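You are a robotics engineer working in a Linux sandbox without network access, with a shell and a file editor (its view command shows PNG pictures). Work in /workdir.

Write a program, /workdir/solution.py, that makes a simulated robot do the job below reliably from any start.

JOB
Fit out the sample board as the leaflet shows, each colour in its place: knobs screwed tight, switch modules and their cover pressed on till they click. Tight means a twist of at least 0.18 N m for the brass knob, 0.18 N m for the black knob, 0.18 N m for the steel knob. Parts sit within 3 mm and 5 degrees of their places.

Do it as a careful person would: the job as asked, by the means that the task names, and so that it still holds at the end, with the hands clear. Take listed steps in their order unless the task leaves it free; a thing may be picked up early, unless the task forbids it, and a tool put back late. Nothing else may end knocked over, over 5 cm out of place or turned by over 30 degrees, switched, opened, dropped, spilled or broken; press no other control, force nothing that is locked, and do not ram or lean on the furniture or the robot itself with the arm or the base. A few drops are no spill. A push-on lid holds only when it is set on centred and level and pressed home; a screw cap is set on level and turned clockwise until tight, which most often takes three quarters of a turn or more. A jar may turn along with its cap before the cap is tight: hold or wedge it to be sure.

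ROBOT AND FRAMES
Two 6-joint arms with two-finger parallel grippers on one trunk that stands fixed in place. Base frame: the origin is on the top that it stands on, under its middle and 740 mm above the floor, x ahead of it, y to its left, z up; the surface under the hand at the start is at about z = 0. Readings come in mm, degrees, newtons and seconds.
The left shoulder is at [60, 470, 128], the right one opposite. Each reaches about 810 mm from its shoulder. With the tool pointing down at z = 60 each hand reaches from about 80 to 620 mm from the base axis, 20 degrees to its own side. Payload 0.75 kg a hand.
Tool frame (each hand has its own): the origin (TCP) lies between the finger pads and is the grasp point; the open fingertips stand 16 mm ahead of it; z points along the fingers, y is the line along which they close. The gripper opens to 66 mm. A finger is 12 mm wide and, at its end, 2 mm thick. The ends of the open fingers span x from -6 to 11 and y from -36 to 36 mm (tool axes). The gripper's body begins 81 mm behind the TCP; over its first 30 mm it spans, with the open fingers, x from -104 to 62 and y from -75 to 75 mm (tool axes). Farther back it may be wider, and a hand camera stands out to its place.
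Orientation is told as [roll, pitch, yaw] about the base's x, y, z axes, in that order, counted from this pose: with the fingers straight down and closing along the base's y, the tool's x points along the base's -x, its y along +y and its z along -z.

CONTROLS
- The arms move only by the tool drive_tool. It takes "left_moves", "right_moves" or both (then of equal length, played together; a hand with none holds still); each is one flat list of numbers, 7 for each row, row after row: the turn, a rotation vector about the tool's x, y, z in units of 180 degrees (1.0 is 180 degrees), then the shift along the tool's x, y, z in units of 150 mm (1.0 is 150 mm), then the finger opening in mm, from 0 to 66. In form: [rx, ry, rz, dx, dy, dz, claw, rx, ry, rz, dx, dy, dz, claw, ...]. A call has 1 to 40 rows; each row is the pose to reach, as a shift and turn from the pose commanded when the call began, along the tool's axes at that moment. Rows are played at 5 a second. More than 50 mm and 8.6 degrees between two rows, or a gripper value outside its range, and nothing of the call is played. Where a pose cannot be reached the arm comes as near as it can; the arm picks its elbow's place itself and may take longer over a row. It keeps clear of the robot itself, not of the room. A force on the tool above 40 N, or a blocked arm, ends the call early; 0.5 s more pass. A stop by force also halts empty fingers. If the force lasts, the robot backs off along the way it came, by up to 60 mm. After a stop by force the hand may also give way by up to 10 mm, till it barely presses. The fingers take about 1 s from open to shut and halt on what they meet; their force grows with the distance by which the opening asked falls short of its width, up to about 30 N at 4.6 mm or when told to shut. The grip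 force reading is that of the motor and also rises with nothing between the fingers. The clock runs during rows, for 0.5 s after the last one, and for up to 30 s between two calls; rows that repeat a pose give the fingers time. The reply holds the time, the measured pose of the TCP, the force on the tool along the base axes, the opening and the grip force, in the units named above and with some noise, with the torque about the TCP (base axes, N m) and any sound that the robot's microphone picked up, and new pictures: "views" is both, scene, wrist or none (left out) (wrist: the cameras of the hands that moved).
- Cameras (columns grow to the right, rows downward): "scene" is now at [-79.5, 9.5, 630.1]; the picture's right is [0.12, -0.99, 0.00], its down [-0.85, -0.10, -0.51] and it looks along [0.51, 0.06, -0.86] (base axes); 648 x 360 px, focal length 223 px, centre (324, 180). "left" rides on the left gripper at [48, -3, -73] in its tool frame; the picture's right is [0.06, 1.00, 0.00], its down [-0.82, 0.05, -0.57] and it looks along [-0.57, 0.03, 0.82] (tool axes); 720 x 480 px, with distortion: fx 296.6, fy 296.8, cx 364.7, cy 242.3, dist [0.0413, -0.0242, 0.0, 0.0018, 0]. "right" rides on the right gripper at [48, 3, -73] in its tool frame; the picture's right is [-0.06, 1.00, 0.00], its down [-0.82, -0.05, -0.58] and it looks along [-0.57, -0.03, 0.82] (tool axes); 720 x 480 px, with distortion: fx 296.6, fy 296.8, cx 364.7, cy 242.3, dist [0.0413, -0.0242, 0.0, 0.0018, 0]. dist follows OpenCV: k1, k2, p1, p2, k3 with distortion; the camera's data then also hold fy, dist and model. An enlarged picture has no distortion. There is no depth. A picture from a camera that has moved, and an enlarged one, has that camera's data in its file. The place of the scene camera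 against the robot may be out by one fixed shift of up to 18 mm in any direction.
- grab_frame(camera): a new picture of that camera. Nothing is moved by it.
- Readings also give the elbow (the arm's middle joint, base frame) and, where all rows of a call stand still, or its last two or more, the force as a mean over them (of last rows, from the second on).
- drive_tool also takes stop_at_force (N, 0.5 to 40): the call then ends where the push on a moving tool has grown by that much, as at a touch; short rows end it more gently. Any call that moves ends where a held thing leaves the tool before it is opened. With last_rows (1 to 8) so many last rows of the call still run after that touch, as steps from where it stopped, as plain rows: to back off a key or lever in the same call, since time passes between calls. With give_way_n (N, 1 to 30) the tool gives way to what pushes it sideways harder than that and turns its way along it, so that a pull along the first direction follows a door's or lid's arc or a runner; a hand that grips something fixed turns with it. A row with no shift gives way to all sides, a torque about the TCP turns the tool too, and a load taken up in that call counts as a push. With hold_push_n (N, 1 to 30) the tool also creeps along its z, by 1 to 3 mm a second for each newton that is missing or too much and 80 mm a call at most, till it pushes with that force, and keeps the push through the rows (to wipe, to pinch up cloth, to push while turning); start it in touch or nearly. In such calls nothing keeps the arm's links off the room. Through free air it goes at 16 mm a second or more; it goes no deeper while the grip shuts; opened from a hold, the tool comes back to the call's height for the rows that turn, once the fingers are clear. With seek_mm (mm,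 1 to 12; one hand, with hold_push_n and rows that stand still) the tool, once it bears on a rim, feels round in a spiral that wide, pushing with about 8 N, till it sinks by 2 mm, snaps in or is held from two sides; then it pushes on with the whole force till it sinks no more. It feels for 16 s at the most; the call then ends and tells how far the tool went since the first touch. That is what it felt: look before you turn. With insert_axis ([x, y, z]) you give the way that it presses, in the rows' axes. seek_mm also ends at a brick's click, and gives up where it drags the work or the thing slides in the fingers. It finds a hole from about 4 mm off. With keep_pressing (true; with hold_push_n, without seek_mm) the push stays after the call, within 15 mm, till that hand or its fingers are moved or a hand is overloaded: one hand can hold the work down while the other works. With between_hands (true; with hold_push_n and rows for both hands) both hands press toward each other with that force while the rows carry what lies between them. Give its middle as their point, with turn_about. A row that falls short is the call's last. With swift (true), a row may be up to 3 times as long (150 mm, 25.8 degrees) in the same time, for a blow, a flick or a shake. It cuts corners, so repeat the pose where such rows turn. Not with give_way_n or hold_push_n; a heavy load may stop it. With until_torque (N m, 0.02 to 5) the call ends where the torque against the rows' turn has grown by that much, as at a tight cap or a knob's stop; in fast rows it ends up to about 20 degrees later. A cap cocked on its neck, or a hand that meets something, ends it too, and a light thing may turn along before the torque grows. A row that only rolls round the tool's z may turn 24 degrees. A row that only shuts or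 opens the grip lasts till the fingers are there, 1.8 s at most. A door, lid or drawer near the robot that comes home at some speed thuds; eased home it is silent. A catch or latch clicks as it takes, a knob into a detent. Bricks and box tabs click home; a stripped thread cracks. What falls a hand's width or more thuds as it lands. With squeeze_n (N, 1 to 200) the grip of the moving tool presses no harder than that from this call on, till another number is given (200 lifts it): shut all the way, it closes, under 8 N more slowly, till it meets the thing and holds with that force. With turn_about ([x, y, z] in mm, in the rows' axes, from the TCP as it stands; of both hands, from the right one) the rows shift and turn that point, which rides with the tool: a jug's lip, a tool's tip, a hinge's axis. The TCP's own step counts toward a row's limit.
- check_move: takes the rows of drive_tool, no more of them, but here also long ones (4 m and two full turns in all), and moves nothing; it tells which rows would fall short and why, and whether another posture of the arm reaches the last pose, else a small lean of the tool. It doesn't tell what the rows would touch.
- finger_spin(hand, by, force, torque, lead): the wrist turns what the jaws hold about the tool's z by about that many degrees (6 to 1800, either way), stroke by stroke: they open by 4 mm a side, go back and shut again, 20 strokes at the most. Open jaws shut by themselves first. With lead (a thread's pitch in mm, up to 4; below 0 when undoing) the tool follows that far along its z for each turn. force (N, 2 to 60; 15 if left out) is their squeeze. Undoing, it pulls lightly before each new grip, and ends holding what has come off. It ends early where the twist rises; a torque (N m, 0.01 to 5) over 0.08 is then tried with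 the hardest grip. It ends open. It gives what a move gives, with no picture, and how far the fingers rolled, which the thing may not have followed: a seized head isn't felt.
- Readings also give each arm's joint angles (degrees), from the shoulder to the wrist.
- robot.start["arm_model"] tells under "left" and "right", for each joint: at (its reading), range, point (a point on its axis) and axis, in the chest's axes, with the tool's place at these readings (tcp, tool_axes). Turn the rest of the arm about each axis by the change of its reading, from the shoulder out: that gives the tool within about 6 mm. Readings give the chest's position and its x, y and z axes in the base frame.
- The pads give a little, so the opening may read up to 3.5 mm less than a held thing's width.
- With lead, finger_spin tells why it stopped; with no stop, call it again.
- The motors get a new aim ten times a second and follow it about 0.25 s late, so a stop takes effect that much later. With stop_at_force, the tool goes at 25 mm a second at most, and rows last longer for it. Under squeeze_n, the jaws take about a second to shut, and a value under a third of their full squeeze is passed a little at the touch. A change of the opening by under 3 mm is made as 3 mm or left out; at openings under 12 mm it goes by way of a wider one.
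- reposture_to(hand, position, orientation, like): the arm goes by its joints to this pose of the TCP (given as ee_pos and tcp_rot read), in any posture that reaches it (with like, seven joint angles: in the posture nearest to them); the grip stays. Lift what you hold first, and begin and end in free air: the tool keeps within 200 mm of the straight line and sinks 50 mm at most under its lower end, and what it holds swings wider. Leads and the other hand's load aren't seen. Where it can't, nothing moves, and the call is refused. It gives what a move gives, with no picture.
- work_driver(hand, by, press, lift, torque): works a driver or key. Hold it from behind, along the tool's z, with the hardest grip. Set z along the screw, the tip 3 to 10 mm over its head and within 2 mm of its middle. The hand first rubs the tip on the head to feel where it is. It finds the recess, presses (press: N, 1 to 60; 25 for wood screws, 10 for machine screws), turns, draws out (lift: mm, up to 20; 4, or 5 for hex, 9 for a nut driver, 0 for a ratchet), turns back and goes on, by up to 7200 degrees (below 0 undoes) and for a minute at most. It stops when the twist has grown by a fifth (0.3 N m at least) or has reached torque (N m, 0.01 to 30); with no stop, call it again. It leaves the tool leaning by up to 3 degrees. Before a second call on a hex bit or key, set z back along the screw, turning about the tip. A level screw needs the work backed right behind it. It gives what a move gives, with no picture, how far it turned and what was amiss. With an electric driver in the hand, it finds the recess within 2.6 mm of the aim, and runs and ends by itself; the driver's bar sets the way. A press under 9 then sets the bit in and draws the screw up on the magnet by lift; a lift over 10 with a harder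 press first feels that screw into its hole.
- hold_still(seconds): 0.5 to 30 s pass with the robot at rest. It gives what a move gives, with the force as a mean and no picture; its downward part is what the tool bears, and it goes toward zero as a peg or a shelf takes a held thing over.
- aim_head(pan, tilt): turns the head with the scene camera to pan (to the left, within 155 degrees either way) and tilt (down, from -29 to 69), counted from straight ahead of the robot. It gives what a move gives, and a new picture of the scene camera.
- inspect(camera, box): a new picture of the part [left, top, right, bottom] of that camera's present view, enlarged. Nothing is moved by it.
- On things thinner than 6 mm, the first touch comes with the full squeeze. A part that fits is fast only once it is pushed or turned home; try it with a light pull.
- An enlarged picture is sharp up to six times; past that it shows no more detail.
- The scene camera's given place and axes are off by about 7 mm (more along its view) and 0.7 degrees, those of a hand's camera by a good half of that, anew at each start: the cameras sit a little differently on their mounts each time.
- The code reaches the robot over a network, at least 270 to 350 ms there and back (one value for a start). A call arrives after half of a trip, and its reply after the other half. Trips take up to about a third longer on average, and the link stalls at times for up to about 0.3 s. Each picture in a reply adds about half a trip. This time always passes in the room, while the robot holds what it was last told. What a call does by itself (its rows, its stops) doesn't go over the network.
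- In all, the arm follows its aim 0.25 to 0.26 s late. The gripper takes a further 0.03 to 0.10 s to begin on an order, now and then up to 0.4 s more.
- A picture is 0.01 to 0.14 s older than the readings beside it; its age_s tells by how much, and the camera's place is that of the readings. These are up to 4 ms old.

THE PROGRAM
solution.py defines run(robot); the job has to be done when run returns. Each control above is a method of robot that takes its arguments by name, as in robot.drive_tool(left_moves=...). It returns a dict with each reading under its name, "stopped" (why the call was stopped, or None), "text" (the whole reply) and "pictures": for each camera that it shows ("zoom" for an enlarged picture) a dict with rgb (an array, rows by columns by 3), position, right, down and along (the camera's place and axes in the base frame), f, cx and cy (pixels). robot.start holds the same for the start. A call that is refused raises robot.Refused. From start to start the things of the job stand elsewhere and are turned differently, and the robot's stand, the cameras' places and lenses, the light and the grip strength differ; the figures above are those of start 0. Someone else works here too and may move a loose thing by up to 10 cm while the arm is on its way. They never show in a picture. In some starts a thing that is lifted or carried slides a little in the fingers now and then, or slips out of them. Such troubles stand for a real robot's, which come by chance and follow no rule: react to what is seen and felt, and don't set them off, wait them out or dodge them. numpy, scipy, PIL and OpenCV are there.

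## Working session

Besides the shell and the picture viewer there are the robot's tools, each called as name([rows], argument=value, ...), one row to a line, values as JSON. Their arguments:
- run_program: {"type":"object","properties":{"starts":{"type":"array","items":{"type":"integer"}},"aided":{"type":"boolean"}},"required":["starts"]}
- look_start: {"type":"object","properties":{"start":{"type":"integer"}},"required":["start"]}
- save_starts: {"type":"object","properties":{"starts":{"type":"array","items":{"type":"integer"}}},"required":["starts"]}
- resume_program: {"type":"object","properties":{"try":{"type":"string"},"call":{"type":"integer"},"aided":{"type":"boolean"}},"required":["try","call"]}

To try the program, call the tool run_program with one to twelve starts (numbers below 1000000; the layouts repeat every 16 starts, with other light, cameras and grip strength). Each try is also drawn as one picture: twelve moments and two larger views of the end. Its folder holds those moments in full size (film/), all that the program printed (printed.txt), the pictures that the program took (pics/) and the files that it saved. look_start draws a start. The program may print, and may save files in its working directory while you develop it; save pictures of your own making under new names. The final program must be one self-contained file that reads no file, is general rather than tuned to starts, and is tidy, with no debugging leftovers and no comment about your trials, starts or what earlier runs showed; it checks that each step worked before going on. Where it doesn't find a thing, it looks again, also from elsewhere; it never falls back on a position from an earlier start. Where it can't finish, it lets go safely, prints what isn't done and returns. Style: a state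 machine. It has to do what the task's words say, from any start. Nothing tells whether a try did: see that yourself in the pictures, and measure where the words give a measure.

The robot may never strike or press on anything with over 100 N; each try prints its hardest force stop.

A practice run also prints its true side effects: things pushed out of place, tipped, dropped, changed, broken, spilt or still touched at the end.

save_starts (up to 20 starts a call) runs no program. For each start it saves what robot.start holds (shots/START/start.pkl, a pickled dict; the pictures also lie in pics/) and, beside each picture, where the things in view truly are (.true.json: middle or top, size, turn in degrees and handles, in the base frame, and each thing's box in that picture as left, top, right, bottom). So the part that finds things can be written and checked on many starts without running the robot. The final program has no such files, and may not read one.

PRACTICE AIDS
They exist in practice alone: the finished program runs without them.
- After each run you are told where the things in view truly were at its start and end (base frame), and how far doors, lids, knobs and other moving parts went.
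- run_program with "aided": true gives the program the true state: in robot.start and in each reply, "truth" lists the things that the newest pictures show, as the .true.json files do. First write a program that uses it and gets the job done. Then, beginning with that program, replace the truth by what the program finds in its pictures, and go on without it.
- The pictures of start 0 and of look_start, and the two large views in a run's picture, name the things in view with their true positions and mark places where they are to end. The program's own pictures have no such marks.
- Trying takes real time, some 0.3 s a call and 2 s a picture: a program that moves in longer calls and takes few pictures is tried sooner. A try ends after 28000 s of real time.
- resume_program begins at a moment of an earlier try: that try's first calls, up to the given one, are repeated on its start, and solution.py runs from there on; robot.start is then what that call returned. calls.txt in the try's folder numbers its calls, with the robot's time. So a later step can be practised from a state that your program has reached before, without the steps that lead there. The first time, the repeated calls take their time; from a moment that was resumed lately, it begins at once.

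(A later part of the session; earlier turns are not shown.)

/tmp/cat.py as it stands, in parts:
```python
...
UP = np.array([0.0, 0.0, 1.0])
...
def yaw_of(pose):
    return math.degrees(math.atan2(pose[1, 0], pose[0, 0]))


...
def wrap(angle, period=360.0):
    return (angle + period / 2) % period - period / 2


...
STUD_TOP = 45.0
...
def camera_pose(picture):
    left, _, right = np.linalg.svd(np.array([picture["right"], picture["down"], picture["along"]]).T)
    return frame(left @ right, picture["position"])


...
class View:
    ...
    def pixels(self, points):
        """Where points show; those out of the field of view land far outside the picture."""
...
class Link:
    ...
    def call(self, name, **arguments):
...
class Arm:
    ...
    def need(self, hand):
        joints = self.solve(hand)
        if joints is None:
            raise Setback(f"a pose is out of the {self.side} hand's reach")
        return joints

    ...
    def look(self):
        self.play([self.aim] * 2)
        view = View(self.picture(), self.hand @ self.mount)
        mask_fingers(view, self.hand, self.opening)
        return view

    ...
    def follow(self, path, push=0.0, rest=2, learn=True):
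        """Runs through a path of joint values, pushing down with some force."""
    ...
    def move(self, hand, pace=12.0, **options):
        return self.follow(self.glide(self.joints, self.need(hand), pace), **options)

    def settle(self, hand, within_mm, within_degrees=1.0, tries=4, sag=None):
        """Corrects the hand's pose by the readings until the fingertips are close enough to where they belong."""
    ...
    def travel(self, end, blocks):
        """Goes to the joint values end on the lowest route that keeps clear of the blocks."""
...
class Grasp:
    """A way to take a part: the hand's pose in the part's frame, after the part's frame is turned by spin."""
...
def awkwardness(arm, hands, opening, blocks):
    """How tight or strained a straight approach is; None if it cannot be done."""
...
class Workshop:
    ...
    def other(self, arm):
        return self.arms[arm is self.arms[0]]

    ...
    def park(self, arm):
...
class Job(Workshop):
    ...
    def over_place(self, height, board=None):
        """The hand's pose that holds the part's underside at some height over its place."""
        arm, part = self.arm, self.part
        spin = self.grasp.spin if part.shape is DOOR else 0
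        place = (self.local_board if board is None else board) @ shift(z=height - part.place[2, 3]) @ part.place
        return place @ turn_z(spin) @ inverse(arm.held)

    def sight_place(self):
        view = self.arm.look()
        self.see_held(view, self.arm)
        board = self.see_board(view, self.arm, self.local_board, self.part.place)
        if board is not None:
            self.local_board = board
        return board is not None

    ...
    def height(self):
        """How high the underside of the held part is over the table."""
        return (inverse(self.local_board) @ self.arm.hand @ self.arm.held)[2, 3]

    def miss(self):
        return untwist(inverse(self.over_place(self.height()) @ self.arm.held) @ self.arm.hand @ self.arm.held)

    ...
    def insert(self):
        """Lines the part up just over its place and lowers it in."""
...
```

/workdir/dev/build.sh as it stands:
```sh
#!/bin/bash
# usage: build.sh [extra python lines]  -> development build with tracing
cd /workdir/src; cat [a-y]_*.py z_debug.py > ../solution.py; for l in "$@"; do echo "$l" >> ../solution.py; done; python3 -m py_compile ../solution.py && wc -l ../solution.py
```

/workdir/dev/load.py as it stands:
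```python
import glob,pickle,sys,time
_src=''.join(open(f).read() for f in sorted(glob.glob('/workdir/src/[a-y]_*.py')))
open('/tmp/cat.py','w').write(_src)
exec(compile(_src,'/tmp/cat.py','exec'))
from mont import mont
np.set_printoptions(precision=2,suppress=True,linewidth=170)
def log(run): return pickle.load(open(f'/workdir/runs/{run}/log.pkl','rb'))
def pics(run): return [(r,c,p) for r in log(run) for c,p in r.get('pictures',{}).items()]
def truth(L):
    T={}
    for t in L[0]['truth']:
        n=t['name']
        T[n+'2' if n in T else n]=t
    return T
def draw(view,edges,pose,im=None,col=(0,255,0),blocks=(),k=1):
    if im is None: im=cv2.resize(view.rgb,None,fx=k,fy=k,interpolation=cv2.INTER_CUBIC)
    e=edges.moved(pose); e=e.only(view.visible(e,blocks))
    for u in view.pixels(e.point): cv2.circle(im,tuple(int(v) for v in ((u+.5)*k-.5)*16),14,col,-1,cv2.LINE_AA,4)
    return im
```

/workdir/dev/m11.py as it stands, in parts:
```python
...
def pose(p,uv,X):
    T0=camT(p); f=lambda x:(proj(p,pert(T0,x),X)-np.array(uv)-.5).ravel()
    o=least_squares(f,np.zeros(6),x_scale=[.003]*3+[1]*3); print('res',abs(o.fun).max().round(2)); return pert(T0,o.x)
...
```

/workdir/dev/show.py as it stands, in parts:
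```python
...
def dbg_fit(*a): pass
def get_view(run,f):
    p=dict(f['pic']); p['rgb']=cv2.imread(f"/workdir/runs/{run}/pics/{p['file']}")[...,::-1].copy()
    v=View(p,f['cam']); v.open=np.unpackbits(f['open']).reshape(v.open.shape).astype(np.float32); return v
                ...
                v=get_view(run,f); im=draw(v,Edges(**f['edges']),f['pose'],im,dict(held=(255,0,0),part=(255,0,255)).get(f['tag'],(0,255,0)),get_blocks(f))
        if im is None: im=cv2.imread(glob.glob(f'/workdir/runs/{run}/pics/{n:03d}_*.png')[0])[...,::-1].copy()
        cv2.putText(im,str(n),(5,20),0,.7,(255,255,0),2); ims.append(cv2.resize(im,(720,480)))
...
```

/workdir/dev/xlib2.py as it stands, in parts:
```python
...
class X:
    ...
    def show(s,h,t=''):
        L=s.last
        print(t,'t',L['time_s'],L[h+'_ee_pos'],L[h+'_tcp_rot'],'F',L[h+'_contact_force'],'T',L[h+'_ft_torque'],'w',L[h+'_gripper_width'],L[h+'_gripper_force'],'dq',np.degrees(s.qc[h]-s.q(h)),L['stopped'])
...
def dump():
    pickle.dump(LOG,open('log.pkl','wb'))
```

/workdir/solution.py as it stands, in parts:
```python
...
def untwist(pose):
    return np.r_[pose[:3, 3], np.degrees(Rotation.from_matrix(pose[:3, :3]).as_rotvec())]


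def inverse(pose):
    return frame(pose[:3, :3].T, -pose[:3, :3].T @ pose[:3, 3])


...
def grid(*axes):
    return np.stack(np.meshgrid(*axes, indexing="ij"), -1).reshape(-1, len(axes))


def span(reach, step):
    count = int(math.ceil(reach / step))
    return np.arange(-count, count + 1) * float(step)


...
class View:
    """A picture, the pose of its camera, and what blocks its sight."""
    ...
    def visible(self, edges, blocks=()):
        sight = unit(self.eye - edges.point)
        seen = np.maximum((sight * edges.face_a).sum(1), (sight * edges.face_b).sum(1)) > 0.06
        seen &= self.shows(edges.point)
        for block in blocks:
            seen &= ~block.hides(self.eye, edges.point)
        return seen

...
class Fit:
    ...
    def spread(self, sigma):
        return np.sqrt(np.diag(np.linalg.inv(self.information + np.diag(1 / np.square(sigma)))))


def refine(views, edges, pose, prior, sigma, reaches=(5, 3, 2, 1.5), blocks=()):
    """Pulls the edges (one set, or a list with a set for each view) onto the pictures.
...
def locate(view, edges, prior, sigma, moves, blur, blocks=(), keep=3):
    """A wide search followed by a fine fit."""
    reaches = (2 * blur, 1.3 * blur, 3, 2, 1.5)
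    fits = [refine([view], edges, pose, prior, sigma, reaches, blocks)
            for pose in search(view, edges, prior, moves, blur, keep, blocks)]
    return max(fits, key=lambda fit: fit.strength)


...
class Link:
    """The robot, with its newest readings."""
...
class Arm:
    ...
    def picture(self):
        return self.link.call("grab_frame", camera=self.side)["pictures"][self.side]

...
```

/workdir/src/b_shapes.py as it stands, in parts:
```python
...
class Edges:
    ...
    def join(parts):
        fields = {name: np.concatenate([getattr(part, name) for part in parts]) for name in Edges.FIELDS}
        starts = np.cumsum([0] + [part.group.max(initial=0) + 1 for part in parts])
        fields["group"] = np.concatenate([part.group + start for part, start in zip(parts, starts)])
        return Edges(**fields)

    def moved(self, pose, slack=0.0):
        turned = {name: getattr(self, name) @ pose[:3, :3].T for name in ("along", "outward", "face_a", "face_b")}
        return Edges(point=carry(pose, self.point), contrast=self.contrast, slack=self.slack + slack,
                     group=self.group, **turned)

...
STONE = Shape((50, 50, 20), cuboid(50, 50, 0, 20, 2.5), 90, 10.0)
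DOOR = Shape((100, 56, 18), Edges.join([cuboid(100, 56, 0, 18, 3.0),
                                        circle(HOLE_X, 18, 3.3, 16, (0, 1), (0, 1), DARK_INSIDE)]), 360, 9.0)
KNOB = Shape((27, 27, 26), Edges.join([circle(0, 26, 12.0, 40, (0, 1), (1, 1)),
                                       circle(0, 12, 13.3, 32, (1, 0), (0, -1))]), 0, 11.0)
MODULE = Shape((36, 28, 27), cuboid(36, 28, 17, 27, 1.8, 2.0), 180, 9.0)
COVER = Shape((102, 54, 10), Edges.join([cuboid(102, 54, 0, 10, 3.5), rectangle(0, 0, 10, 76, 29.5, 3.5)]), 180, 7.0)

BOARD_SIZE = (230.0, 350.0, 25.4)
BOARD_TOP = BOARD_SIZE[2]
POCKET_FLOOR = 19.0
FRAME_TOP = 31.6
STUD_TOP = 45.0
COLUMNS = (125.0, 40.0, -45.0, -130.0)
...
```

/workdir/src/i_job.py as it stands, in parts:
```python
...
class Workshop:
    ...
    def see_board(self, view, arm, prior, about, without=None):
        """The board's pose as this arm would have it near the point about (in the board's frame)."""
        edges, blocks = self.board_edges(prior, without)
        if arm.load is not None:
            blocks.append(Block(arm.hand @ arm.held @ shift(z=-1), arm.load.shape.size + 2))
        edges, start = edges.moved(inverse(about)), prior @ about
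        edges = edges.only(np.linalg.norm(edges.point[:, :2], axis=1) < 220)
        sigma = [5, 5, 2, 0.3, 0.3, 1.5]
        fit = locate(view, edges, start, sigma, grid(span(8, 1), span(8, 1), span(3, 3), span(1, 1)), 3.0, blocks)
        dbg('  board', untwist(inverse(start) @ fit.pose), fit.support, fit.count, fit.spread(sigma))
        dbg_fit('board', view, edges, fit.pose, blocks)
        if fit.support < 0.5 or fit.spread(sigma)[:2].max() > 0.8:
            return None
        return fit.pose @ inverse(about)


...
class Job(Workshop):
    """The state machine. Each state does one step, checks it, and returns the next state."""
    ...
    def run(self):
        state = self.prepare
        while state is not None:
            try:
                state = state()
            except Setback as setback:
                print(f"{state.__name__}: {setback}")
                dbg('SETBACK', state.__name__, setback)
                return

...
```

```bash
cd /workdir; python3 - <<'E'
import re
s=open('src/b_shapes.py').read()
s=s.replace("BOARD_SIZE = (230.0, 350.0, 25.4)","BOARD_SIZE = (230.0, 350.0, 27.0)").replace("POCKET_FLOOR = 19.0","POCKET_FLOOR = 21.0").replace("FRAME_TOP = 31.6","FRAME_TOP = 33.0").replace("STUD_TOP = 45.0","STUD_TOP = 46.0")
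open('src/b_shapes.py','w').write(s)
s=open('src/i_job.py').read()
a=s.index("        sigma = [5, 5, 2, 0.3, 0.3, 1.5]"); b=s.index("ENTRY = ")
s=s[:a]+'''        sigma = [1.0, 1.0, 1.0, 0.2, 0.2, 0.3]
        fit = refine([view], edges, start, start, sigma, (4, 3, 2, 1.5), blocks)
        if fit.support < 0.6 and view.visible(edges.moved(start), blocks).sum() > 40:
            sigma = [5, 5, 2, 0.3, 0.3, 1.5]
            fit = locate(view, edges, start, sigma, grid(span(8, 1), span(8, 1), span(3, 3), span(1, 1)), 3.0, blocks)
            if fit.support < 0.55 or fit.spread(sigma)[:2].max() > 0.6:
                fit = None
        dbg('  board', fit and (untwist(inverse(start) @ fit.pose), fit.support, fit.count, fit.spread(sigma)))
        dbg_fit('board', view, edges, fit.pose if fit else start, blocks)
        return None if fit is None else fit.pose @ inverse(about)


'''+s[b:]
open('src/i_job.py','w').write(s)
E
cat > src/z_debug.py <<'E'


import pickle, traceback, time, base64
np.set_printoptions(precision=2, suppress=True, linewidth=250)
_D = dict(n=0, t=0.0, lines=open('trace.txt', 'w'), fits=[], calls=[], pic=None, job=None, pics=0, snaps={})
STOP_AT = None
RESUME = None
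def _fmt(a):
    if isinstance(a, (float, np.floating)): return f'{a:.2f}'
    if isinstance(a, tuple): return '(' + ' '.join(_fmt(x) for x in a) + ')'
    if isinstance(a, np.ndarray) and a.ndim == 1: return '[' + ' '.join(f'{x:.2f}' for x in a) + ']'
    return str(a)
def dbg(*a):
    _D['lines'].write(f"{_D['n']:4d} {_D['t']:5.0f} " + ' '.join(_fmt(x) for x in a) + '\n'); _D['lines'].flush()
def dbg_stop(part): return STOP_AT is not None and STOP_AT in part.name
def dbg_fit(tag, view, edges, pose, blocks=()):
    _D['fits'].append(dict(tag=tag, n=_D['n'], pic=view.meta, cam=view.pose, open=np.packbits(view.open > .5), edges=edges.__dict__, pose=pose,
                           blocks=[(b.pose, b.half) for b in blocks], part=_D['job'].part and _D['job'].part.name))
_view = View.__init__
def _view_init(self, picture, pose):
    _view(self, picture, pose); self.meta = {a: b for a, b in picture.items() if a != 'rgb'}
View.__init__ = _view_init
_call = Link.call
def _logged(self, name, **k):
    try: r = _call(self, name, **k)
    except Setback as e: dbg('   >> REFUSED', e); raise
    _D['n'] += 1; _D['t'] = self.last['time_s']
    for c, p in r.get('pictures', {}).items(): p['index'] = _D['pics']; p['n'] = _D['n']; _D['pics'] += 1
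    _D['calls'].append(dict({a: b for a, b in r.items() if a != 'pictures'}, call=name, args=k, n=_D['n'], pics=[{a: b for a, b in p.items() if a != 'rgb'} for p in r.get('pictures', {}).values()]))
    t = r.get('text', '')
    extra = [l for l in t.split('\n') if l and not l.startswith(('left_', 'right_', 'chest', 'head', 'time_s', 'truth'))]
    if name not in ('grab_frame', 'inspect', 'check_move', 'aim_head') and (r.get('stopped') or extra): dbg('   >>', name, r.get('stopped'), ' | '.join(extra)[:400])
    return r
Link.call = _logged
_SH = dict(STONE=STONE, DOOR=DOOR, KNOB=KNOB, MODULE=MODULE, COVER=COVER)
def _pack(v, job):
    if isinstance(v, Arm): return ('@arm', job.arms.index(v))
    if isinstance(v, Part): return ('@part', job.parts.index(v))
    if isinstance(v, Shape): return ('@shape', [k for k in _SH if _SH[k] is v][0])
    if isinstance(v, Link): return ('@link',)
    if isinstance(v, (TableMap, View)): return None
    if isinstance(v, list): return [_pack(x, job) for x in v]
    if type(v).__name__ in ('Grasp', 'Block'): return ('@obj', type(v).__name__, {k: _pack(x, job) for k, x in v.__dict__.items()})
    if callable(v): return ('@state', v.__name__)
    return v
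def _unpack(v, job):
    if isinstance(v, list): return [_unpack(x, job) for x in v]
    if isinstance(v, tuple) and v and isinstance(v[0], str) and v[0].startswith('@'):
        if v[0] == '@obj':
            o = object.__new__(globals()[v[1]]); o.__dict__.update({k: _unpack(x, job) for k, x in v[2].items()}); return o
        return {'@arm': lambda: job.arms[v[1]], '@part': lambda: job.parts[v[1]], '@shape': lambda: _SH[v[1]], '@link': lambda: job.link, '@state': lambda: getattr(job, v[1])}[v[0]]()
    return v
def dbg_state(job, state):
    d = lambda o, skip=(): {k: _pack(v, job) for k, v in o.__dict__.items() if k not in skip}
    _D['snaps'][_D['n'], state.__name__] = pickle.dumps(dict(state=state.__name__, n=_D['n'], job=d(job, ('arms', 'parts')), arms=[d(a) for a in job.arms],
        parts=[d(p, ('place', 'finish', 'name')) for p in job.parts], last={k: v for k, v in job.link.last.items() if k not in ('pictures', 'truth')}))
    dbg('STATE', state.__name__, job.part and job.part.name)
def run(robot):
    first = None
    if RESUME:
        S = pickle.loads(base64.b64decode(RESUME))
        class _R:
            start = dict(S['last'], pictures={s: dict(right=[1, 0, 0], down=[0, 1, 0], along=[0, 0, 1], position=[0, 0, 0]) for s in ('left', 'right')})
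            def __getattr__(self, k): return getattr(robot, k)
        job = _D['job'] = Job(_R()); _D['n'] = S['n']
        for o, d in zip([job] + job.arms + job.parts, [S['job']] + S['arms'] + S['parts']): o.__dict__.update({k: _unpack(v, job) for k, v in d.items()})
        first = getattr(job, S['state'])
        job.prepare = first
    else:
        job = _D['job'] = Job(robot)
    try: globals().get('EXPERIMENT', Job.run)(job)
    except Exception: dbg(traceback.format_exc()); print(traceback.format_exc()[-900:])
    finally:
        pickle.dump(dict(fits=_D['fits'], calls=_D['calls'], snaps=_D['snaps'], pics=_D['pics'], truth=robot.start.get('truth'), arms=[(a.mount, a.errors, a.trim) for a in job.arms], board=job.board), open('log.pkl', 'wb'))
E
sed -i 's/^            try:\n                state = state()/X/' src/i_job.py
python3 - <<'E'
s=open('/workdir/src/i_job.py').read()
s=s.replace("""        while state is not None:
            try:""","""        while state is not None:
            dbg_state(self, state)
            try:""")
open('/workdir/src/i_job.py','w').write(s)
s=open('/workdir/dev/show.py').read()
s=s.replace("""p=dict(f['pic']); p['rgb']=cv2.imread(f"/workdir/runs/{run}/pics/{p['file']}")[...,::-1].copy()""","""p=dict(f['pic']); p['rgb']=get_rgb(run,p['index'])""")
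s=s.replace("def get_view","""import functools
log=functools.lru_cache(4)(log)
def get_rgb(run,i):
    fs=sorted(glob.glob(f'/workdir/runs/{run}/pics/*.png'),key=lambda f:int(f.split('/')[-1].split('_')[0]))
    return cv2.imread(fs[len(fs)-log(run)['pics']+i])[...,::-1].copy()
def get_view""")
s=s.replace("im=cv2.imread(glob.glob(f'/workdir/runs/{run}/pics/{n:03d}_*.png')[0])[...,::-1].copy()","im=get_rgb(run,[c for c in L['calls'] if c['n']==n][0]['pics'][0]['index'])")
open('/workdir/dev/show.py','w').write(s)
E
cat > dev/resume.sh <<'E'
#!/bin/bash
# usage: resume.sh RUN CALL [state] [extra file] ; builds a solution that resumes at that snapshot
cd /workdir
R=$(python3 - "$1" "$2" "$3" <<'P'
import pickle,sys,base64
L=pickle.load(open(f'/workdir/runs/{sys.argv[1]}/log.pkl','rb'))
k=[k for k in L['snaps'] if k[0]==int(sys.argv[2]) and (not sys.argv[3] or k[1]==sys.argv[3])][-1]
print(k,file=sys.stderr); print(base64.b64encode(L['snaps'][k]).decode())
P
)
dev/build.sh "RESUME='$R'"
[ -n "$4" ] && cat "$4" >> solution.py
python3 -m py_compile solution.py
E
chmod +x dev/resume.sh; dev/build.sh "STOP_AT='knob'"
```

```text
1688 ../solution.py
```

run_program(starts=[0,1])

```text
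start 0: the program ran to its end; ended at 177 s after 90 calls; force stops 0; side effects: none; picture: runs/012_start0/film.png
truly, at the start (base frame, mm): marble sample middle [529.0, -302.0, 10.0], turned 63.0 degrees; granite sample middle [140.0, 42.0, 10.0], turned -173.0 degrees; limestone sample middle [177.0, -358.0, 10.0], turned -46.0 degrees; terrazzo sample middle [540.0, -432.0, 10.0], turned -75.0 degrees; blue door sample middle [130.0, 283.0, 9.0], turned 103.0 degrees; white door sample middle [446.0, 315.0, 9.0], turned -105.0 degrees; green door sample middle [264.0, 321.0, 9.0], turned -69.0 degrees; brass knob middle [253.0, 399.0, 13.0], turned -167.0 degrees; black knob middle [396.0, 456.0, 13.0], turned 111.0 degrees; steel knob middle [366.0, 398.0, 13.0], turned 176.0 degrees; switch module middle [289.0, -298.0, 14.0], turned 3.0 degrees; switch module middle [523.0, -131.0, 14.0], turned 163.0 degrees; switch cover middle [403.0, -233.0, 5.0], turned 92.0 degrees; sample board middle [360.0, 35.0, 23.0], turned -90.0 degrees; leaflet middle [654.0, 35.0, 133.0], turned -90.0 degrees
truly, at the end (base frame, mm): marble sample middle [151.0, -57.0, 10.0], turned 91.0 degrees; granite sample middle [140.0, 42.0, 10.0], turned -173.0 degrees; limestone sample middle [177.0, -358.0, 10.0], turned -46.0 degrees; terrazzo sample middle [540.0, -432.0, 10.0], turned -75.0 degrees; blue door sample middle [130.0, 283.0, 9.0], turned 103.0 degrees; white door sample middle [446.0, 315.0, 9.0], turned -105.0 degrees; green door sample middle [264.0, 321.0, 9.0], turned -69.0 degrees; switch module middle [289.0, -298.0, 14.0], turned 3.0 degrees; switch module middle [523.0, -131.0, 14.0], turned 163.0 degrees; switch cover middle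 [403.0, -233.0, 5.0], turned 92.0 degrees; sample board middle [360.0, 35.0, 23.0], turned -90.0 degrees
bring: the left arm was stopped: stopped in row 5 (left hand): the held thing left the tool; the commanded pose is now the measured one

start 1: the program ran to its end; ended at 582 s after 319 calls; force stops 0; side effects: none; picture: runs/012_start1/film.png
truly, at the start (base frame, mm): marble sample middle [397.0, -199.0, 10.0], turned -50.0 degrees; granite sample middle [148.0, -32.0, 10.0], turned 162.0 degrees; limestone sample middle [209.0, -205.0, 10.0], turned -153.0 degrees; terrazzo sample middle [425.0, -354.0, 10.0], turned -59.0 degrees; blue door sample middle [345.0, 407.0, 9.0], turned 38.0 degrees; white door sample middle [103.0, 68.0, 9.0], turned 3.0 degrees; green door sample middle [307.0, 291.0, 9.0], turned -109.0 degrees; brass knob middle [562.0, 418.0, 13.0], turned -32.0 degrees; black knob middle [412.0, 247.0, 13.0], turned 76.0 degrees; steel knob middle [166.0, 295.0, 13.0], turned -97.0 degrees; switch module middle [473.0, -219.0, 14.0], turned 143.0 degrees; switch module middle [321.0, -235.0, 14.0], turned -145.0 degrees; switch cover middle [261.0, -350.0, 5.0], turned 169.0 degrees; sample board middle [360.0, 35.0, 23.0], turned -90.0 degrees; leaflet middle [604.0, 56.0, 133.0], turned -92.0 degrees
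truly, at the end (base frame, mm): marble sample middle [294.0, 160.0, 31.0], turned -90.0 degrees; granite sample middle [294.0, 75.0, 31.0], turned -180.0 degrees; limestone sample middle [294.0, -10.0, 31.0], turned 180.0 degrees; terrazzo sample middle [294.0, -95.0, 31.0], turned -90.0 degrees; blue door sample middle [400.0, 160.0, 30.0], turned -90.0 degrees; white door sample middle [400.0, 76.0, 30.0], turned -90.0 degrees; green door sample middle [400.0, -10.0, 30.0], turned -90.0 degrees; brass knob middle [562.0, 418.0, 13.0], turned -32.0 degrees; black knob middle [412.0, 247.0, 13.0], turned 76.0 degrees; steel knob middle [166.0, 295.0, 13.0], turned -97.0 degrees; switch module middle [473.0, -219.0, 14.0], turned 143.0 degrees; switch module middle [321.0, -235.0, 14.0], turned -145.0 degrees; switch cover middle [261.0, -350.0, 5.0], turned 169.0 degrees
```

```bash
cd /workdir; tail -14 runs/012_start0/trace.txt | cut -c1-200; grep STATE runs/012_start1/trace.txt | tail -3
cat > dev/x1.py <<'E'
def EXPERIMENT(job):
    state = job.choose
    while state != job.insert:
        dbg_state(job, state); state = state()
    dbg_state(job, state)
    arm = job.arm
    arm.move(job.over_place(STUD_TOP + 5), 6); job.sight_place()
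    arm.settle(job.over_place(STUD_TOP + 2.5), 0.45, 0.6, 6, sag=1.2)
    dbg_state(job, job.seat)
    for h in (44, 41, 38):
        arm.move(job.over_place(h), 2.0, learn=False)
        dbg('down', h, job.height(), job.miss(), arm.link.last[arm.side + '_contact_force'])
    arm.look()
    hand = job.over_place(job.height())
    arm.follow([arm.need(hand)] * 3, push=5.0)
    dbg('push', job.height(), job.miss(), arm.link.last[arm.side + '_contact_force'])
    dbg_state(job, job.seat)
    for k in range(3):
        r = job.link.call('finger_spin', hand=arm.side, by=720, force=20, torque=0.3, lead=1.0)
        dbg('spin', job.height(), job.miss(), r[arm.side + '_contact_force'], r[arm.side + '_ft_torque'], arm.opening, arm.joints)
        dbg(r['text'])
        arm.picture()
E
dev/resume.sh 012_start1 $(grep 'STATE choose' runs/012_start1/trace.txt | tail -1 | awk '{print $1}') choose dev/x1.py
```

```text
  83   165    settle 0 [1.62 2.00 -2.65 0.32 -0.13 -0.04] [-0.13 -0.02 -0.48 -0.20 0.21 -0.12]
  84   166    >> drive_tool None left joints allow a turn about the tool's z of: [250.0, -90.0]
  84   166    settle 1 [0.61 0.36 -1.81 0.23 0.17 0.05] [-0.12 -0.29 0.18 0.13 -0.15 -0.10]
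  85   168    >> drive_tool None left joints allow a turn about the tool's z of: [250.0, -90.0]
  85   168    settle 0 [-0.40 -0.67 0.70 -0.06 0.17 0.11] [-0.02 -0.07 0.26 0.18 -0.17 0.04]
  86   171    >> drive_tool None left joints allow a turn about the tool's z of: [250.0, -90.0]
  86   171   grip 49.20 29.50
  87   173    >> drive_tool None left joints allow a turn about the tool's z of: [250.0, -90.0]
  88   174    >> drive_tool None left joints allow a turn about the tool's z of: [250.0, -90.0]
  89   174   held [0.40 0.09 0.92 0.26 0.07 0.03] change [0.36 0.09 -0.32 0.26 0.03 0.03] 1.00 0.93 76
  89   174 STATE bring marble sample
  89   174   travel left short -6.00 3 0 20
  90   177    >> drive_tool stopped in row 5 (left hand): the held thing left the tool; the commanded pose is now the measured one left joints allow a turn about the tool's z of: [250.0, -90.0] | stop
  90   177 SETBACK bring the left arm was stopped: stopped in row 5 (left hand): the held thing left the tool; the commanded pose is now the measured one
 316   574 STATE check green door
 318   576 STATE choose green door
 318   576 STATE finish brass knob
1688 ../solution.py(318, 'choose')
```

resume_program(try="012_start1", call=318)

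```text
start 1: the program ran to its end; ended at 775 s after 36 calls; force stops 0; side effects: none; picture: runs/013_start1/film.png
truly, at the start (base frame, mm): marble sample middle [397.0, -199.0, 10.0], turned -50.0 degrees; granite sample middle [148.0, -32.0, 10.0], turned 162.0 degrees; limestone sample middle [209.0, -205.0, 10.0], turned -153.0 degrees; terrazzo sample middle [425.0, -354.0, 10.0], turned -59.0 degrees; blue door sample middle [345.0, 407.0, 9.0], turned 38.0 degrees; white door sample middle [103.0, 68.0, 9.0], turned 3.0 degrees; green door sample middle [307.0, 291.0, 9.0], turned -109.0 degrees; brass knob middle [562.0, 418.0, 13.0], turned -32.0 degrees; black knob middle [412.0, 247.0, 13.0], turned 76.0 degrees; steel knob middle [166.0, 295.0, 13.0], turned -97.0 degrees; switch module middle [473.0, -219.0, 14.0], turned 143.0 degrees; switch module middle [321.0, -235.0, 14.0], turned -145.0 degrees; switch cover middle [261.0, -350.0, 5.0], turned 169.0 degrees; sample board middle [360.0, 35.0, 23.0], turned -90.0 degrees; leaflet middle [604.0, 56.0, 133.0], turned -92.0 degrees
truly, at the end (base frame, mm): marble sample middle [293.0, 160.0, 31.0], turned -90.0 degrees; granite sample middle [293.0, 75.0, 31.0], turned -180.0 degrees; limestone sample middle [293.0, -10.0, 31.0], turned -180.0 degrees; terrazzo sample middle [294.0, -95.0, 31.0], turned -89.0 degrees; blue door sample middle [399.0, 161.0, 30.0], turned -90.0 degrees; white door sample middle [399.0, 76.0, 30.0], turned -90.0 degrees; green door sample middle [400.0, -9.0, 30.0], turned -90.0 degrees; brass knob middle [379.0, 160.0, 52.0], turned -26.0 degrees; black knob middle [412.0, 247.0, 13.0], turned 76.0 degrees; steel knob middle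 [166.0, 295.0, 13.0], turned -97.0 degrees; switch module middle [473.0, -219.0, 14.0], turned 143.0 degrees; switch module middle [321.0, -235.0, 14.0], turned -145.0 degrees; switch cover middle [261.0, -350.0, 5.0], turned 169.0 degrees; sample board middle [359.0, 35.0, 23.0], turned -90.0 degrees; leaflet middle [604.0, 56.0, 133.0], turned -92.0 degrees
```

```bash
cd /workdir; sed -i "s/'time_s', 'truth'))\]/'time_s', 'truth', 'left joints allow', 'right joints allow'))]/" src/z_debug.py; grep -v 'joints allow.*\]$' runs/013_start1/trace.txt | grep -v '^\(left\|right\|chest\|head\)' | cut -c1-420; cat runs/013_start1/printed.txt | tail -5
```

```text
 318     0 STATE choose green door
 318     0   travel right short -26.57 1 0 0
 320   582 CHOOSE brass knob left 0.00 0 (0 0) 43.00 False
 320   582 STATE approach brass knob
 320   582   travel left short -18.93 1 0 0
 323   588   see brass knob [-0.84 0.07 5.31 0.02 -1.58 -0.06] 0.94 0.84 48
 323   588 STATE take brass knob
 324   590    settle 0 [0.17 0.41 -0.67 -0.08 0.05 0.21] [-0.08 -0.10 0.05 0.08 0.01 0.11]
 325   592    settle 0 [1.51 -0.23 3.58 -0.07 -0.34 0.05] [-0.01 0.21 0.33 0.03 -0.20 0.03]
 326   594    settle 1 [-0.51 -0.16 0.62 0.01 -0.04 0.04] [0.03 0.17 -0.18 -0.01 0.05 0.07]
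 327   596   grip 25.50 27.80
 330   600   held [4.22 0.05 -2.57 0.07 -4.39 0.00] change [2.75 0.05 -3.71 0.07 -4.02 0.00] 0.95 0.77 35
 330   600 STATE bring brass knob
 330   600   travel left short -6.00 3 50 20
 333   607   held [4.41 0.08 -2.86 0.04 -4.54 0.00] change [0.17 0.03 -0.31 -0.03 -0.16 -0.00] 0.92 0.65 35
 333   607   board ([0.47 0.11 0.39 -0.08 -0.20 -0.09] 0.89 307 [0.07 0.10 0.16 0.12 0.12 0.04])
 333   607 STATE insert brass knob
 336   611   held [5.44 0.29 -3.54 0.27 -5.82 0.01] change [0.97 0.20 -0.77 0.23 -1.28 -0.00] 0.87 0.60 33
 336   611   board ([-0.00 0.43 -0.00 -0.15 -0.06 -0.05] 0.93 275 [0.07 0.10 0.14 0.10 0.11 0.05])
 336   611    settle 0 [0.15 0.57 1.42 0.37 -1.32 0.17] [0.49 0.69 -0.75 -1.15 0.84 0.97]
 337   613    settle 1 [-0.53 -0.03 -1.19 0.19 -0.15 -0.40] [0.17 -0.04 -0.17 -0.26 0.18 -0.15]
 338   615    settle 2 [-0.54 0.45 0.40 0.09 -0.05 -0.27] [0.06 0.13 -0.12 -0.12 -0.04 -0.17]
 339   616    settle 3 [0.61 -0.46 -0.00 -0.21 0.04 -0.03] [-0.09 -0.06 0.10 0.18 0.07 -0.18]
 340   618    settle 4 [-1.19 0.70 -0.92 0.19 0.05 -0.29] [0.09 0.06 -0.29 -0.12 0.05 -0.17]
 341   620    settle 5 [-0.20 1.02 -0.90 0.29 -0.14 -0.41] [0.09 0.02 -0.20 -0.35 0.07 -0.22]
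 342   621    settle 6 [-0.09 0.01 0.49 -0.02 0.04 -0.06] [-0.01 0.02 0.06 0.04 -0.11 -0.07]
 342   621 STATE seat brass knob
 343   623 down 44 45.46 [0.57 -0.54 -0.00 0.07 0.05 0.12] [0.9, 0.4, 0.0]
 344   625 down 41 44.97 [0.57 -0.38 0.00 -0.03 0.05 0.23] [0.3, 0.4, 9.5]
 345   628 down 38 45.13 [1.20 -0.80 -0.00 -0.22 -0.16 0.25] [-1.4, 1.7, 13.1]
 348   631 push 44.12 [0.99 -0.44 0.00 -0.12 -0.16 0.13] [5.3, -3.0, -1.2]
 348   631 STATE seat brass knob
 349   672    >> finger_spin None fingers rolled: 720.0 | strokes: 5
 349   672 spin 42.10 [-7.90 -0.01 -0.00 -18.32 1.10 -177.29] [0.5, -0.9, 0.2] [-0.02, -0.03, 0.04] 40.90 [-40.94 25.91 83.21 -5.11 78.73 134.88]
 349   672 time_s: 672.4
fingers rolled: 720.0
strokes: 5
 351   724    >> finger_spin None fingers rolled: 720.0 | strokes: 5
 351   724 spin 37.16 [-6.64 0.08 -0.00 -18.05 1.34 -174.56] [-2.0, 0.9, 0.0] [-0.02, -0.04, 0.02] 40.90 [-40.86 26.48 83.26 -5.01 78.25 132.23]
 351   724 time_s: 723.7
fingers rolled: 720.0
strokes: 5
 353   775    >> finger_spin None fingers rolled: 720.0 | strokes: 5
 353   775 spin 29.48 [-8.70 -0.00 -0.00 -17.65 1.03 -172.65] [1.6, -1.4, 0.0] [0.02, -0.03, 0.06] 40.90 [-40.98 26.55 84.71 -5.11 76.51 130.27]
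 353   775 time_s: 774.9
fingers rolled: 720.0
strokes: 5
```

```bash
cd /workdir; python3 dev/show.py 013_start1 323 330 336 347 350 354
```

```text
(no output)
```

View /tmp/show.png

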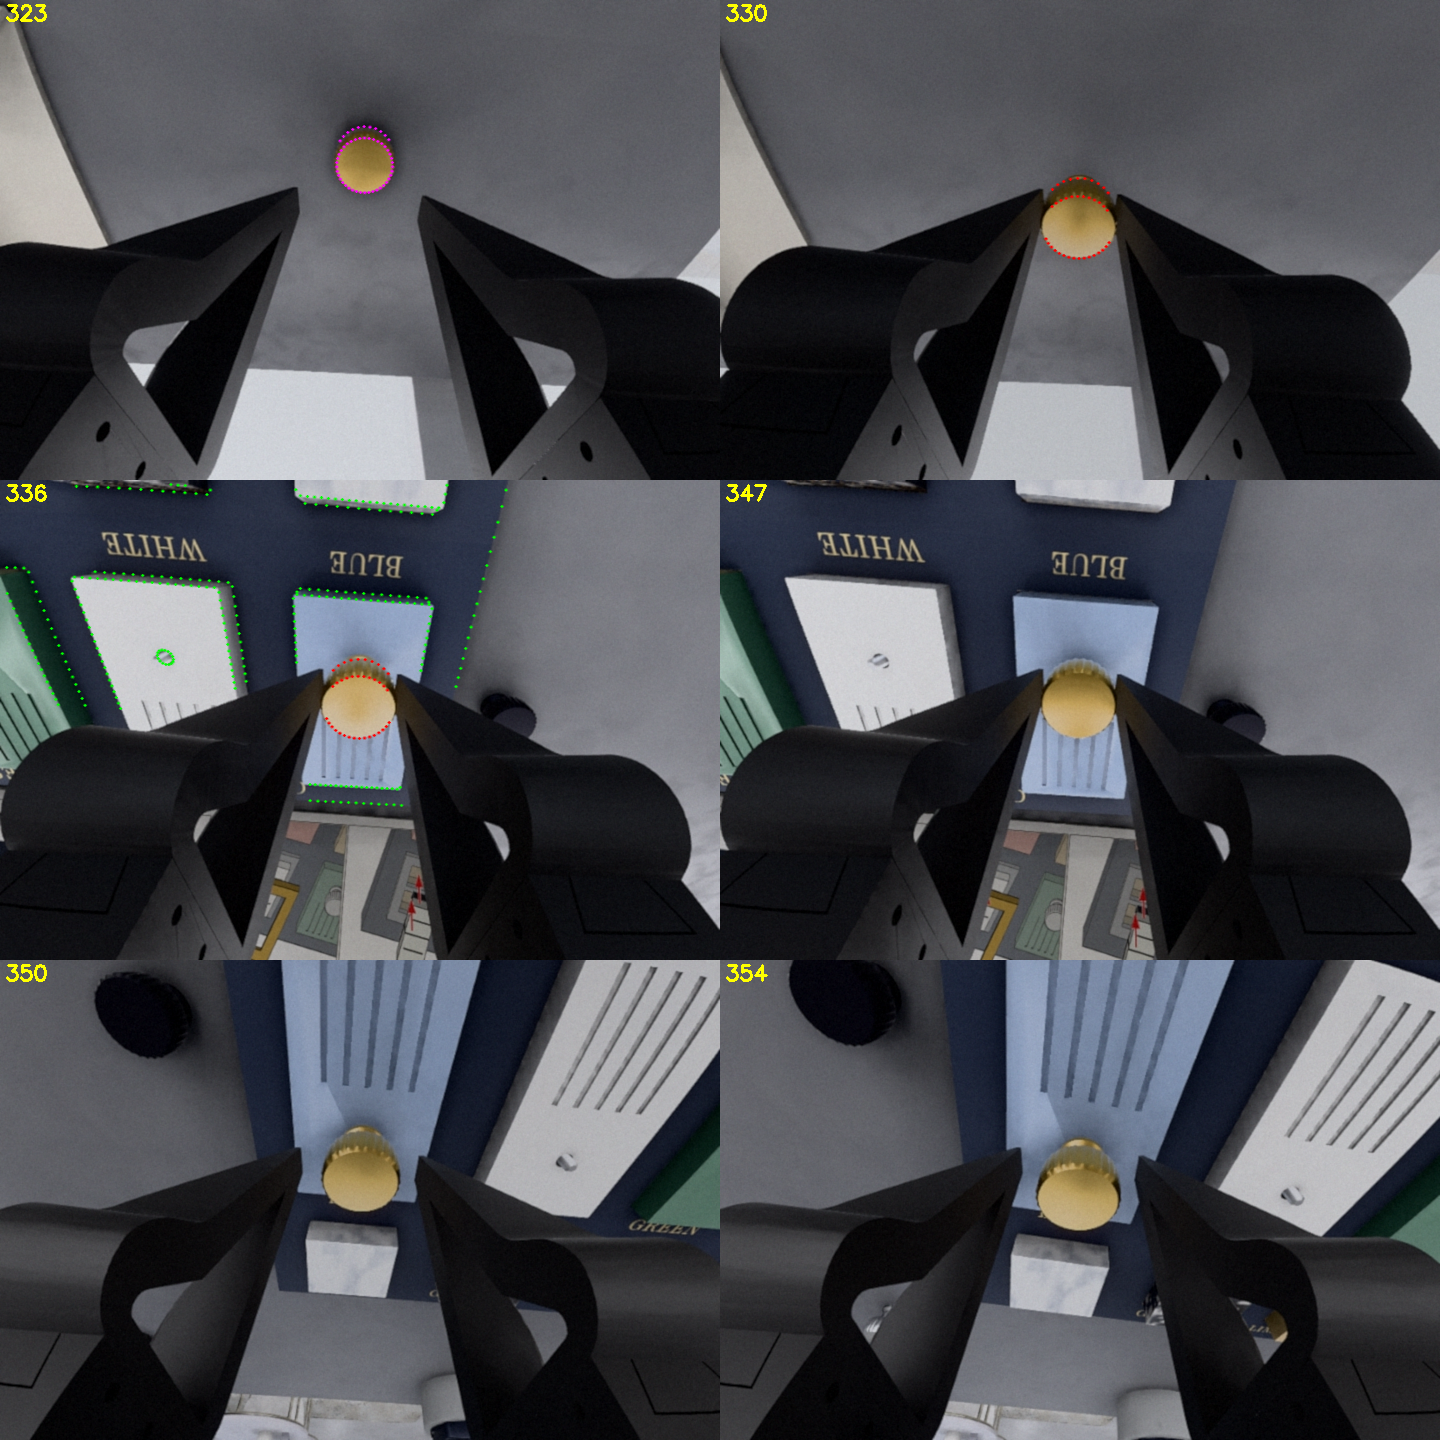

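```bash
cd /workdir; cat > dev/x2.py <<'E'
def EXPERIMENT(job):
    # close views of the three knobs, a module and the cover, from calibrated poses
    def shots(arm, part, leans):
        job.park(job.other(arm)); job.part = part
        for lean, back in leans:
            best = None
            for spin in range(0, 360, 45):
                g = Grasp(arm, part.shape, spin, (0, lean), 66)
                c = awkwardness(arm, [g.hand(part.pose, back)], 66, job.blocks())
                if c is not None and (best is None or c + abs(wrap(yaw_of(part.pose) + spin)) / 60 < best[0]): best = c + abs(wrap(yaw_of(part.pose) + spin)) / 60, g
            if best is None: continue
            arm.claw = 66
            arm.travel(arm.need(best[1].hand(part.pose, back)), job.blocks())
            v = arm.look(); dbg_fit('shot', v, part.shape.edges, part.pose)
            at = v.pixels(part.pose[:3, 3] + 13 * UP); h = 130 if part.shape is COVER else 60
            box = [int(x) for x in (at[0] - 1.5 * h, at[1] - h, at[0] + 1.5 * h, at[1] + h)]
            try:
                p = job.link.call('inspect', camera=arm.side, box=box)['pictures']['zoom']
                z = View(p, arm.hand @ arm.mount @ inverse(arm.nominal_mount) @ inverse(arm.reading) @ camera_pose(p)); dbg_fit('zoom', z, part.shape.edges, part.pose)
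            except Setback: pass
            dbg(part.name, lean, back)
    L, R = job.arms
    for i in (7, 8, 9): shots(L, job.parts[i], [(0, 45), (0, 22), (-30, 25), (30, 25)])
    for i in (10, 12): shots(R, job.parts[i], [(0, 45), (0, 22), (-30, 35), (30, 35)])
E
dev/resume.sh 012_start1 318 choose dev/x2.py
```

```text
1688 ../solution.py(318, 'choose')
```

resume_program(try="012_start1", call=318)

```text
start 1: the program ran to its end; ended at 719 s after 82 calls; force stops 0; side effects: none; picture: runs/014_start1/film.png
truly, at the start (base frame, mm): marble sample middle [397.0, -199.0, 10.0], turned -50.0 degrees; granite sample middle [148.0, -32.0, 10.0], turned 162.0 degrees; limestone sample middle [209.0, -205.0, 10.0], turned -153.0 degrees; terrazzo sample middle [425.0, -354.0, 10.0], turned -59.0 degrees; blue door sample middle [345.0, 407.0, 9.0], turned 38.0 degrees; white door sample middle [103.0, 68.0, 9.0], turned 3.0 degrees; green door sample middle [307.0, 291.0, 9.0], turned -109.0 degrees; brass knob middle [562.0, 418.0, 13.0], turned -32.0 degrees; black knob middle [412.0, 247.0, 13.0], turned 76.0 degrees; steel knob middle [166.0, 295.0, 13.0], turned -97.0 degrees; switch module middle [473.0, -219.0, 14.0], turned 143.0 degrees; switch module middle [321.0, -235.0, 14.0], turned -145.0 degrees; switch cover middle [261.0, -350.0, 5.0], turned 169.0 degrees; sample board middle [360.0, 35.0, 23.0], turned -90.0 degrees; leaflet middle [604.0, 56.0, 133.0], turned -92.0 degrees
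truly, at the end (base frame, mm): marble sample middle [294.0, 160.0, 31.0], turned -90.0 degrees; granite sample middle [294.0, 75.0, 31.0], turned -180.0 degrees; limestone sample middle [294.0, -10.0, 31.0], turned 180.0 degrees; terrazzo sample middle [294.0, -95.0, 31.0], turned -90.0 degrees; blue door sample middle [400.0, 160.0, 30.0], turned -90.0 degrees; white door sample middle [400.0, 76.0, 30.0], turned -90.0 degrees; green door sample middle [400.0, -10.0, 30.0], turned -90.0 degrees; brass knob middle [562.0, 418.0, 13.0], turned -32.0 degrees; black knob middle [412.0, 247.0, 13.0], turned 76.0 degrees; steel knob middle [166.0, 295.0, 13.0], turned -97.0 degrees; switch module middle [473.0, -219.0, 14.0], turned 143.0 degrees; switch module middle [321.0, -235.0, 14.0], turned -145.0 degrees; switch cover middle [261.0, -350.0, 5.0], turned 169.0 degrees; sample board middle [360.0, 35.0, 23.0], turned -90.0 degrees
```

```bash
cd /workdir; cat > dev/v1.py <<'E'
import sys; sys.path.insert(0,'/workdir/dev')
from show import *
run='014_start1'; L=log(run); ims=[]
for f in L['fits']:
    if f['tag']=='zoom':
        v=get_view(run,f); im=v.rgb.copy()
        if 'black' in f['part']: im=(np.clip(im/255.*3,0,1)**.7*255).astype(np.uint8)
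        im=cv2.resize(im,(390,260),interpolation=cv2.INTER_AREA); cv2.putText(im,str(f['n']),(5,20),0,.7,(255,255,0),2); ims.append(im)
print(len(ims), v.rgb.shape)
while len(ims)%4: ims.append(ims[0]*0)
cv2.imwrite('/tmp/show.png',np.vstack([np.hstack(ims[i:i+4]) for i in range(0,len(ims),4)])[...,::-1])
E
python3 dev/v1.py; grep -v travel runs/014_start1/trace.txt | cut -c1-100 | tr '\n' ';'
```

```text
20 (482, 720, 3)
 323   587 brass knob 0 45; 327   591 brass knob 0 22; 331   597 brass knob -30 25; 335   606 brass knob 30 25; 339   615 black knob 0 45; 343   618 black knob 0 22; 347   626 black knob -30 25; 351   634 black knob 30 25; 355   643 steel knob 0 45; 359   646 steel knob 0 22; 363   653 steel knob -30 25; 367   662 steel knob 30 25; 372   672 far switch module 0 45; 376   676 far switch module 0 22; 380   683 far switch module -30 35; 384   691 far switch module 30 35; 388   698 switch cover 0 45; 392   702 switch cover 0 22; 396   709 switch cover -30 35; 400   717 switch cover 30 35;
```

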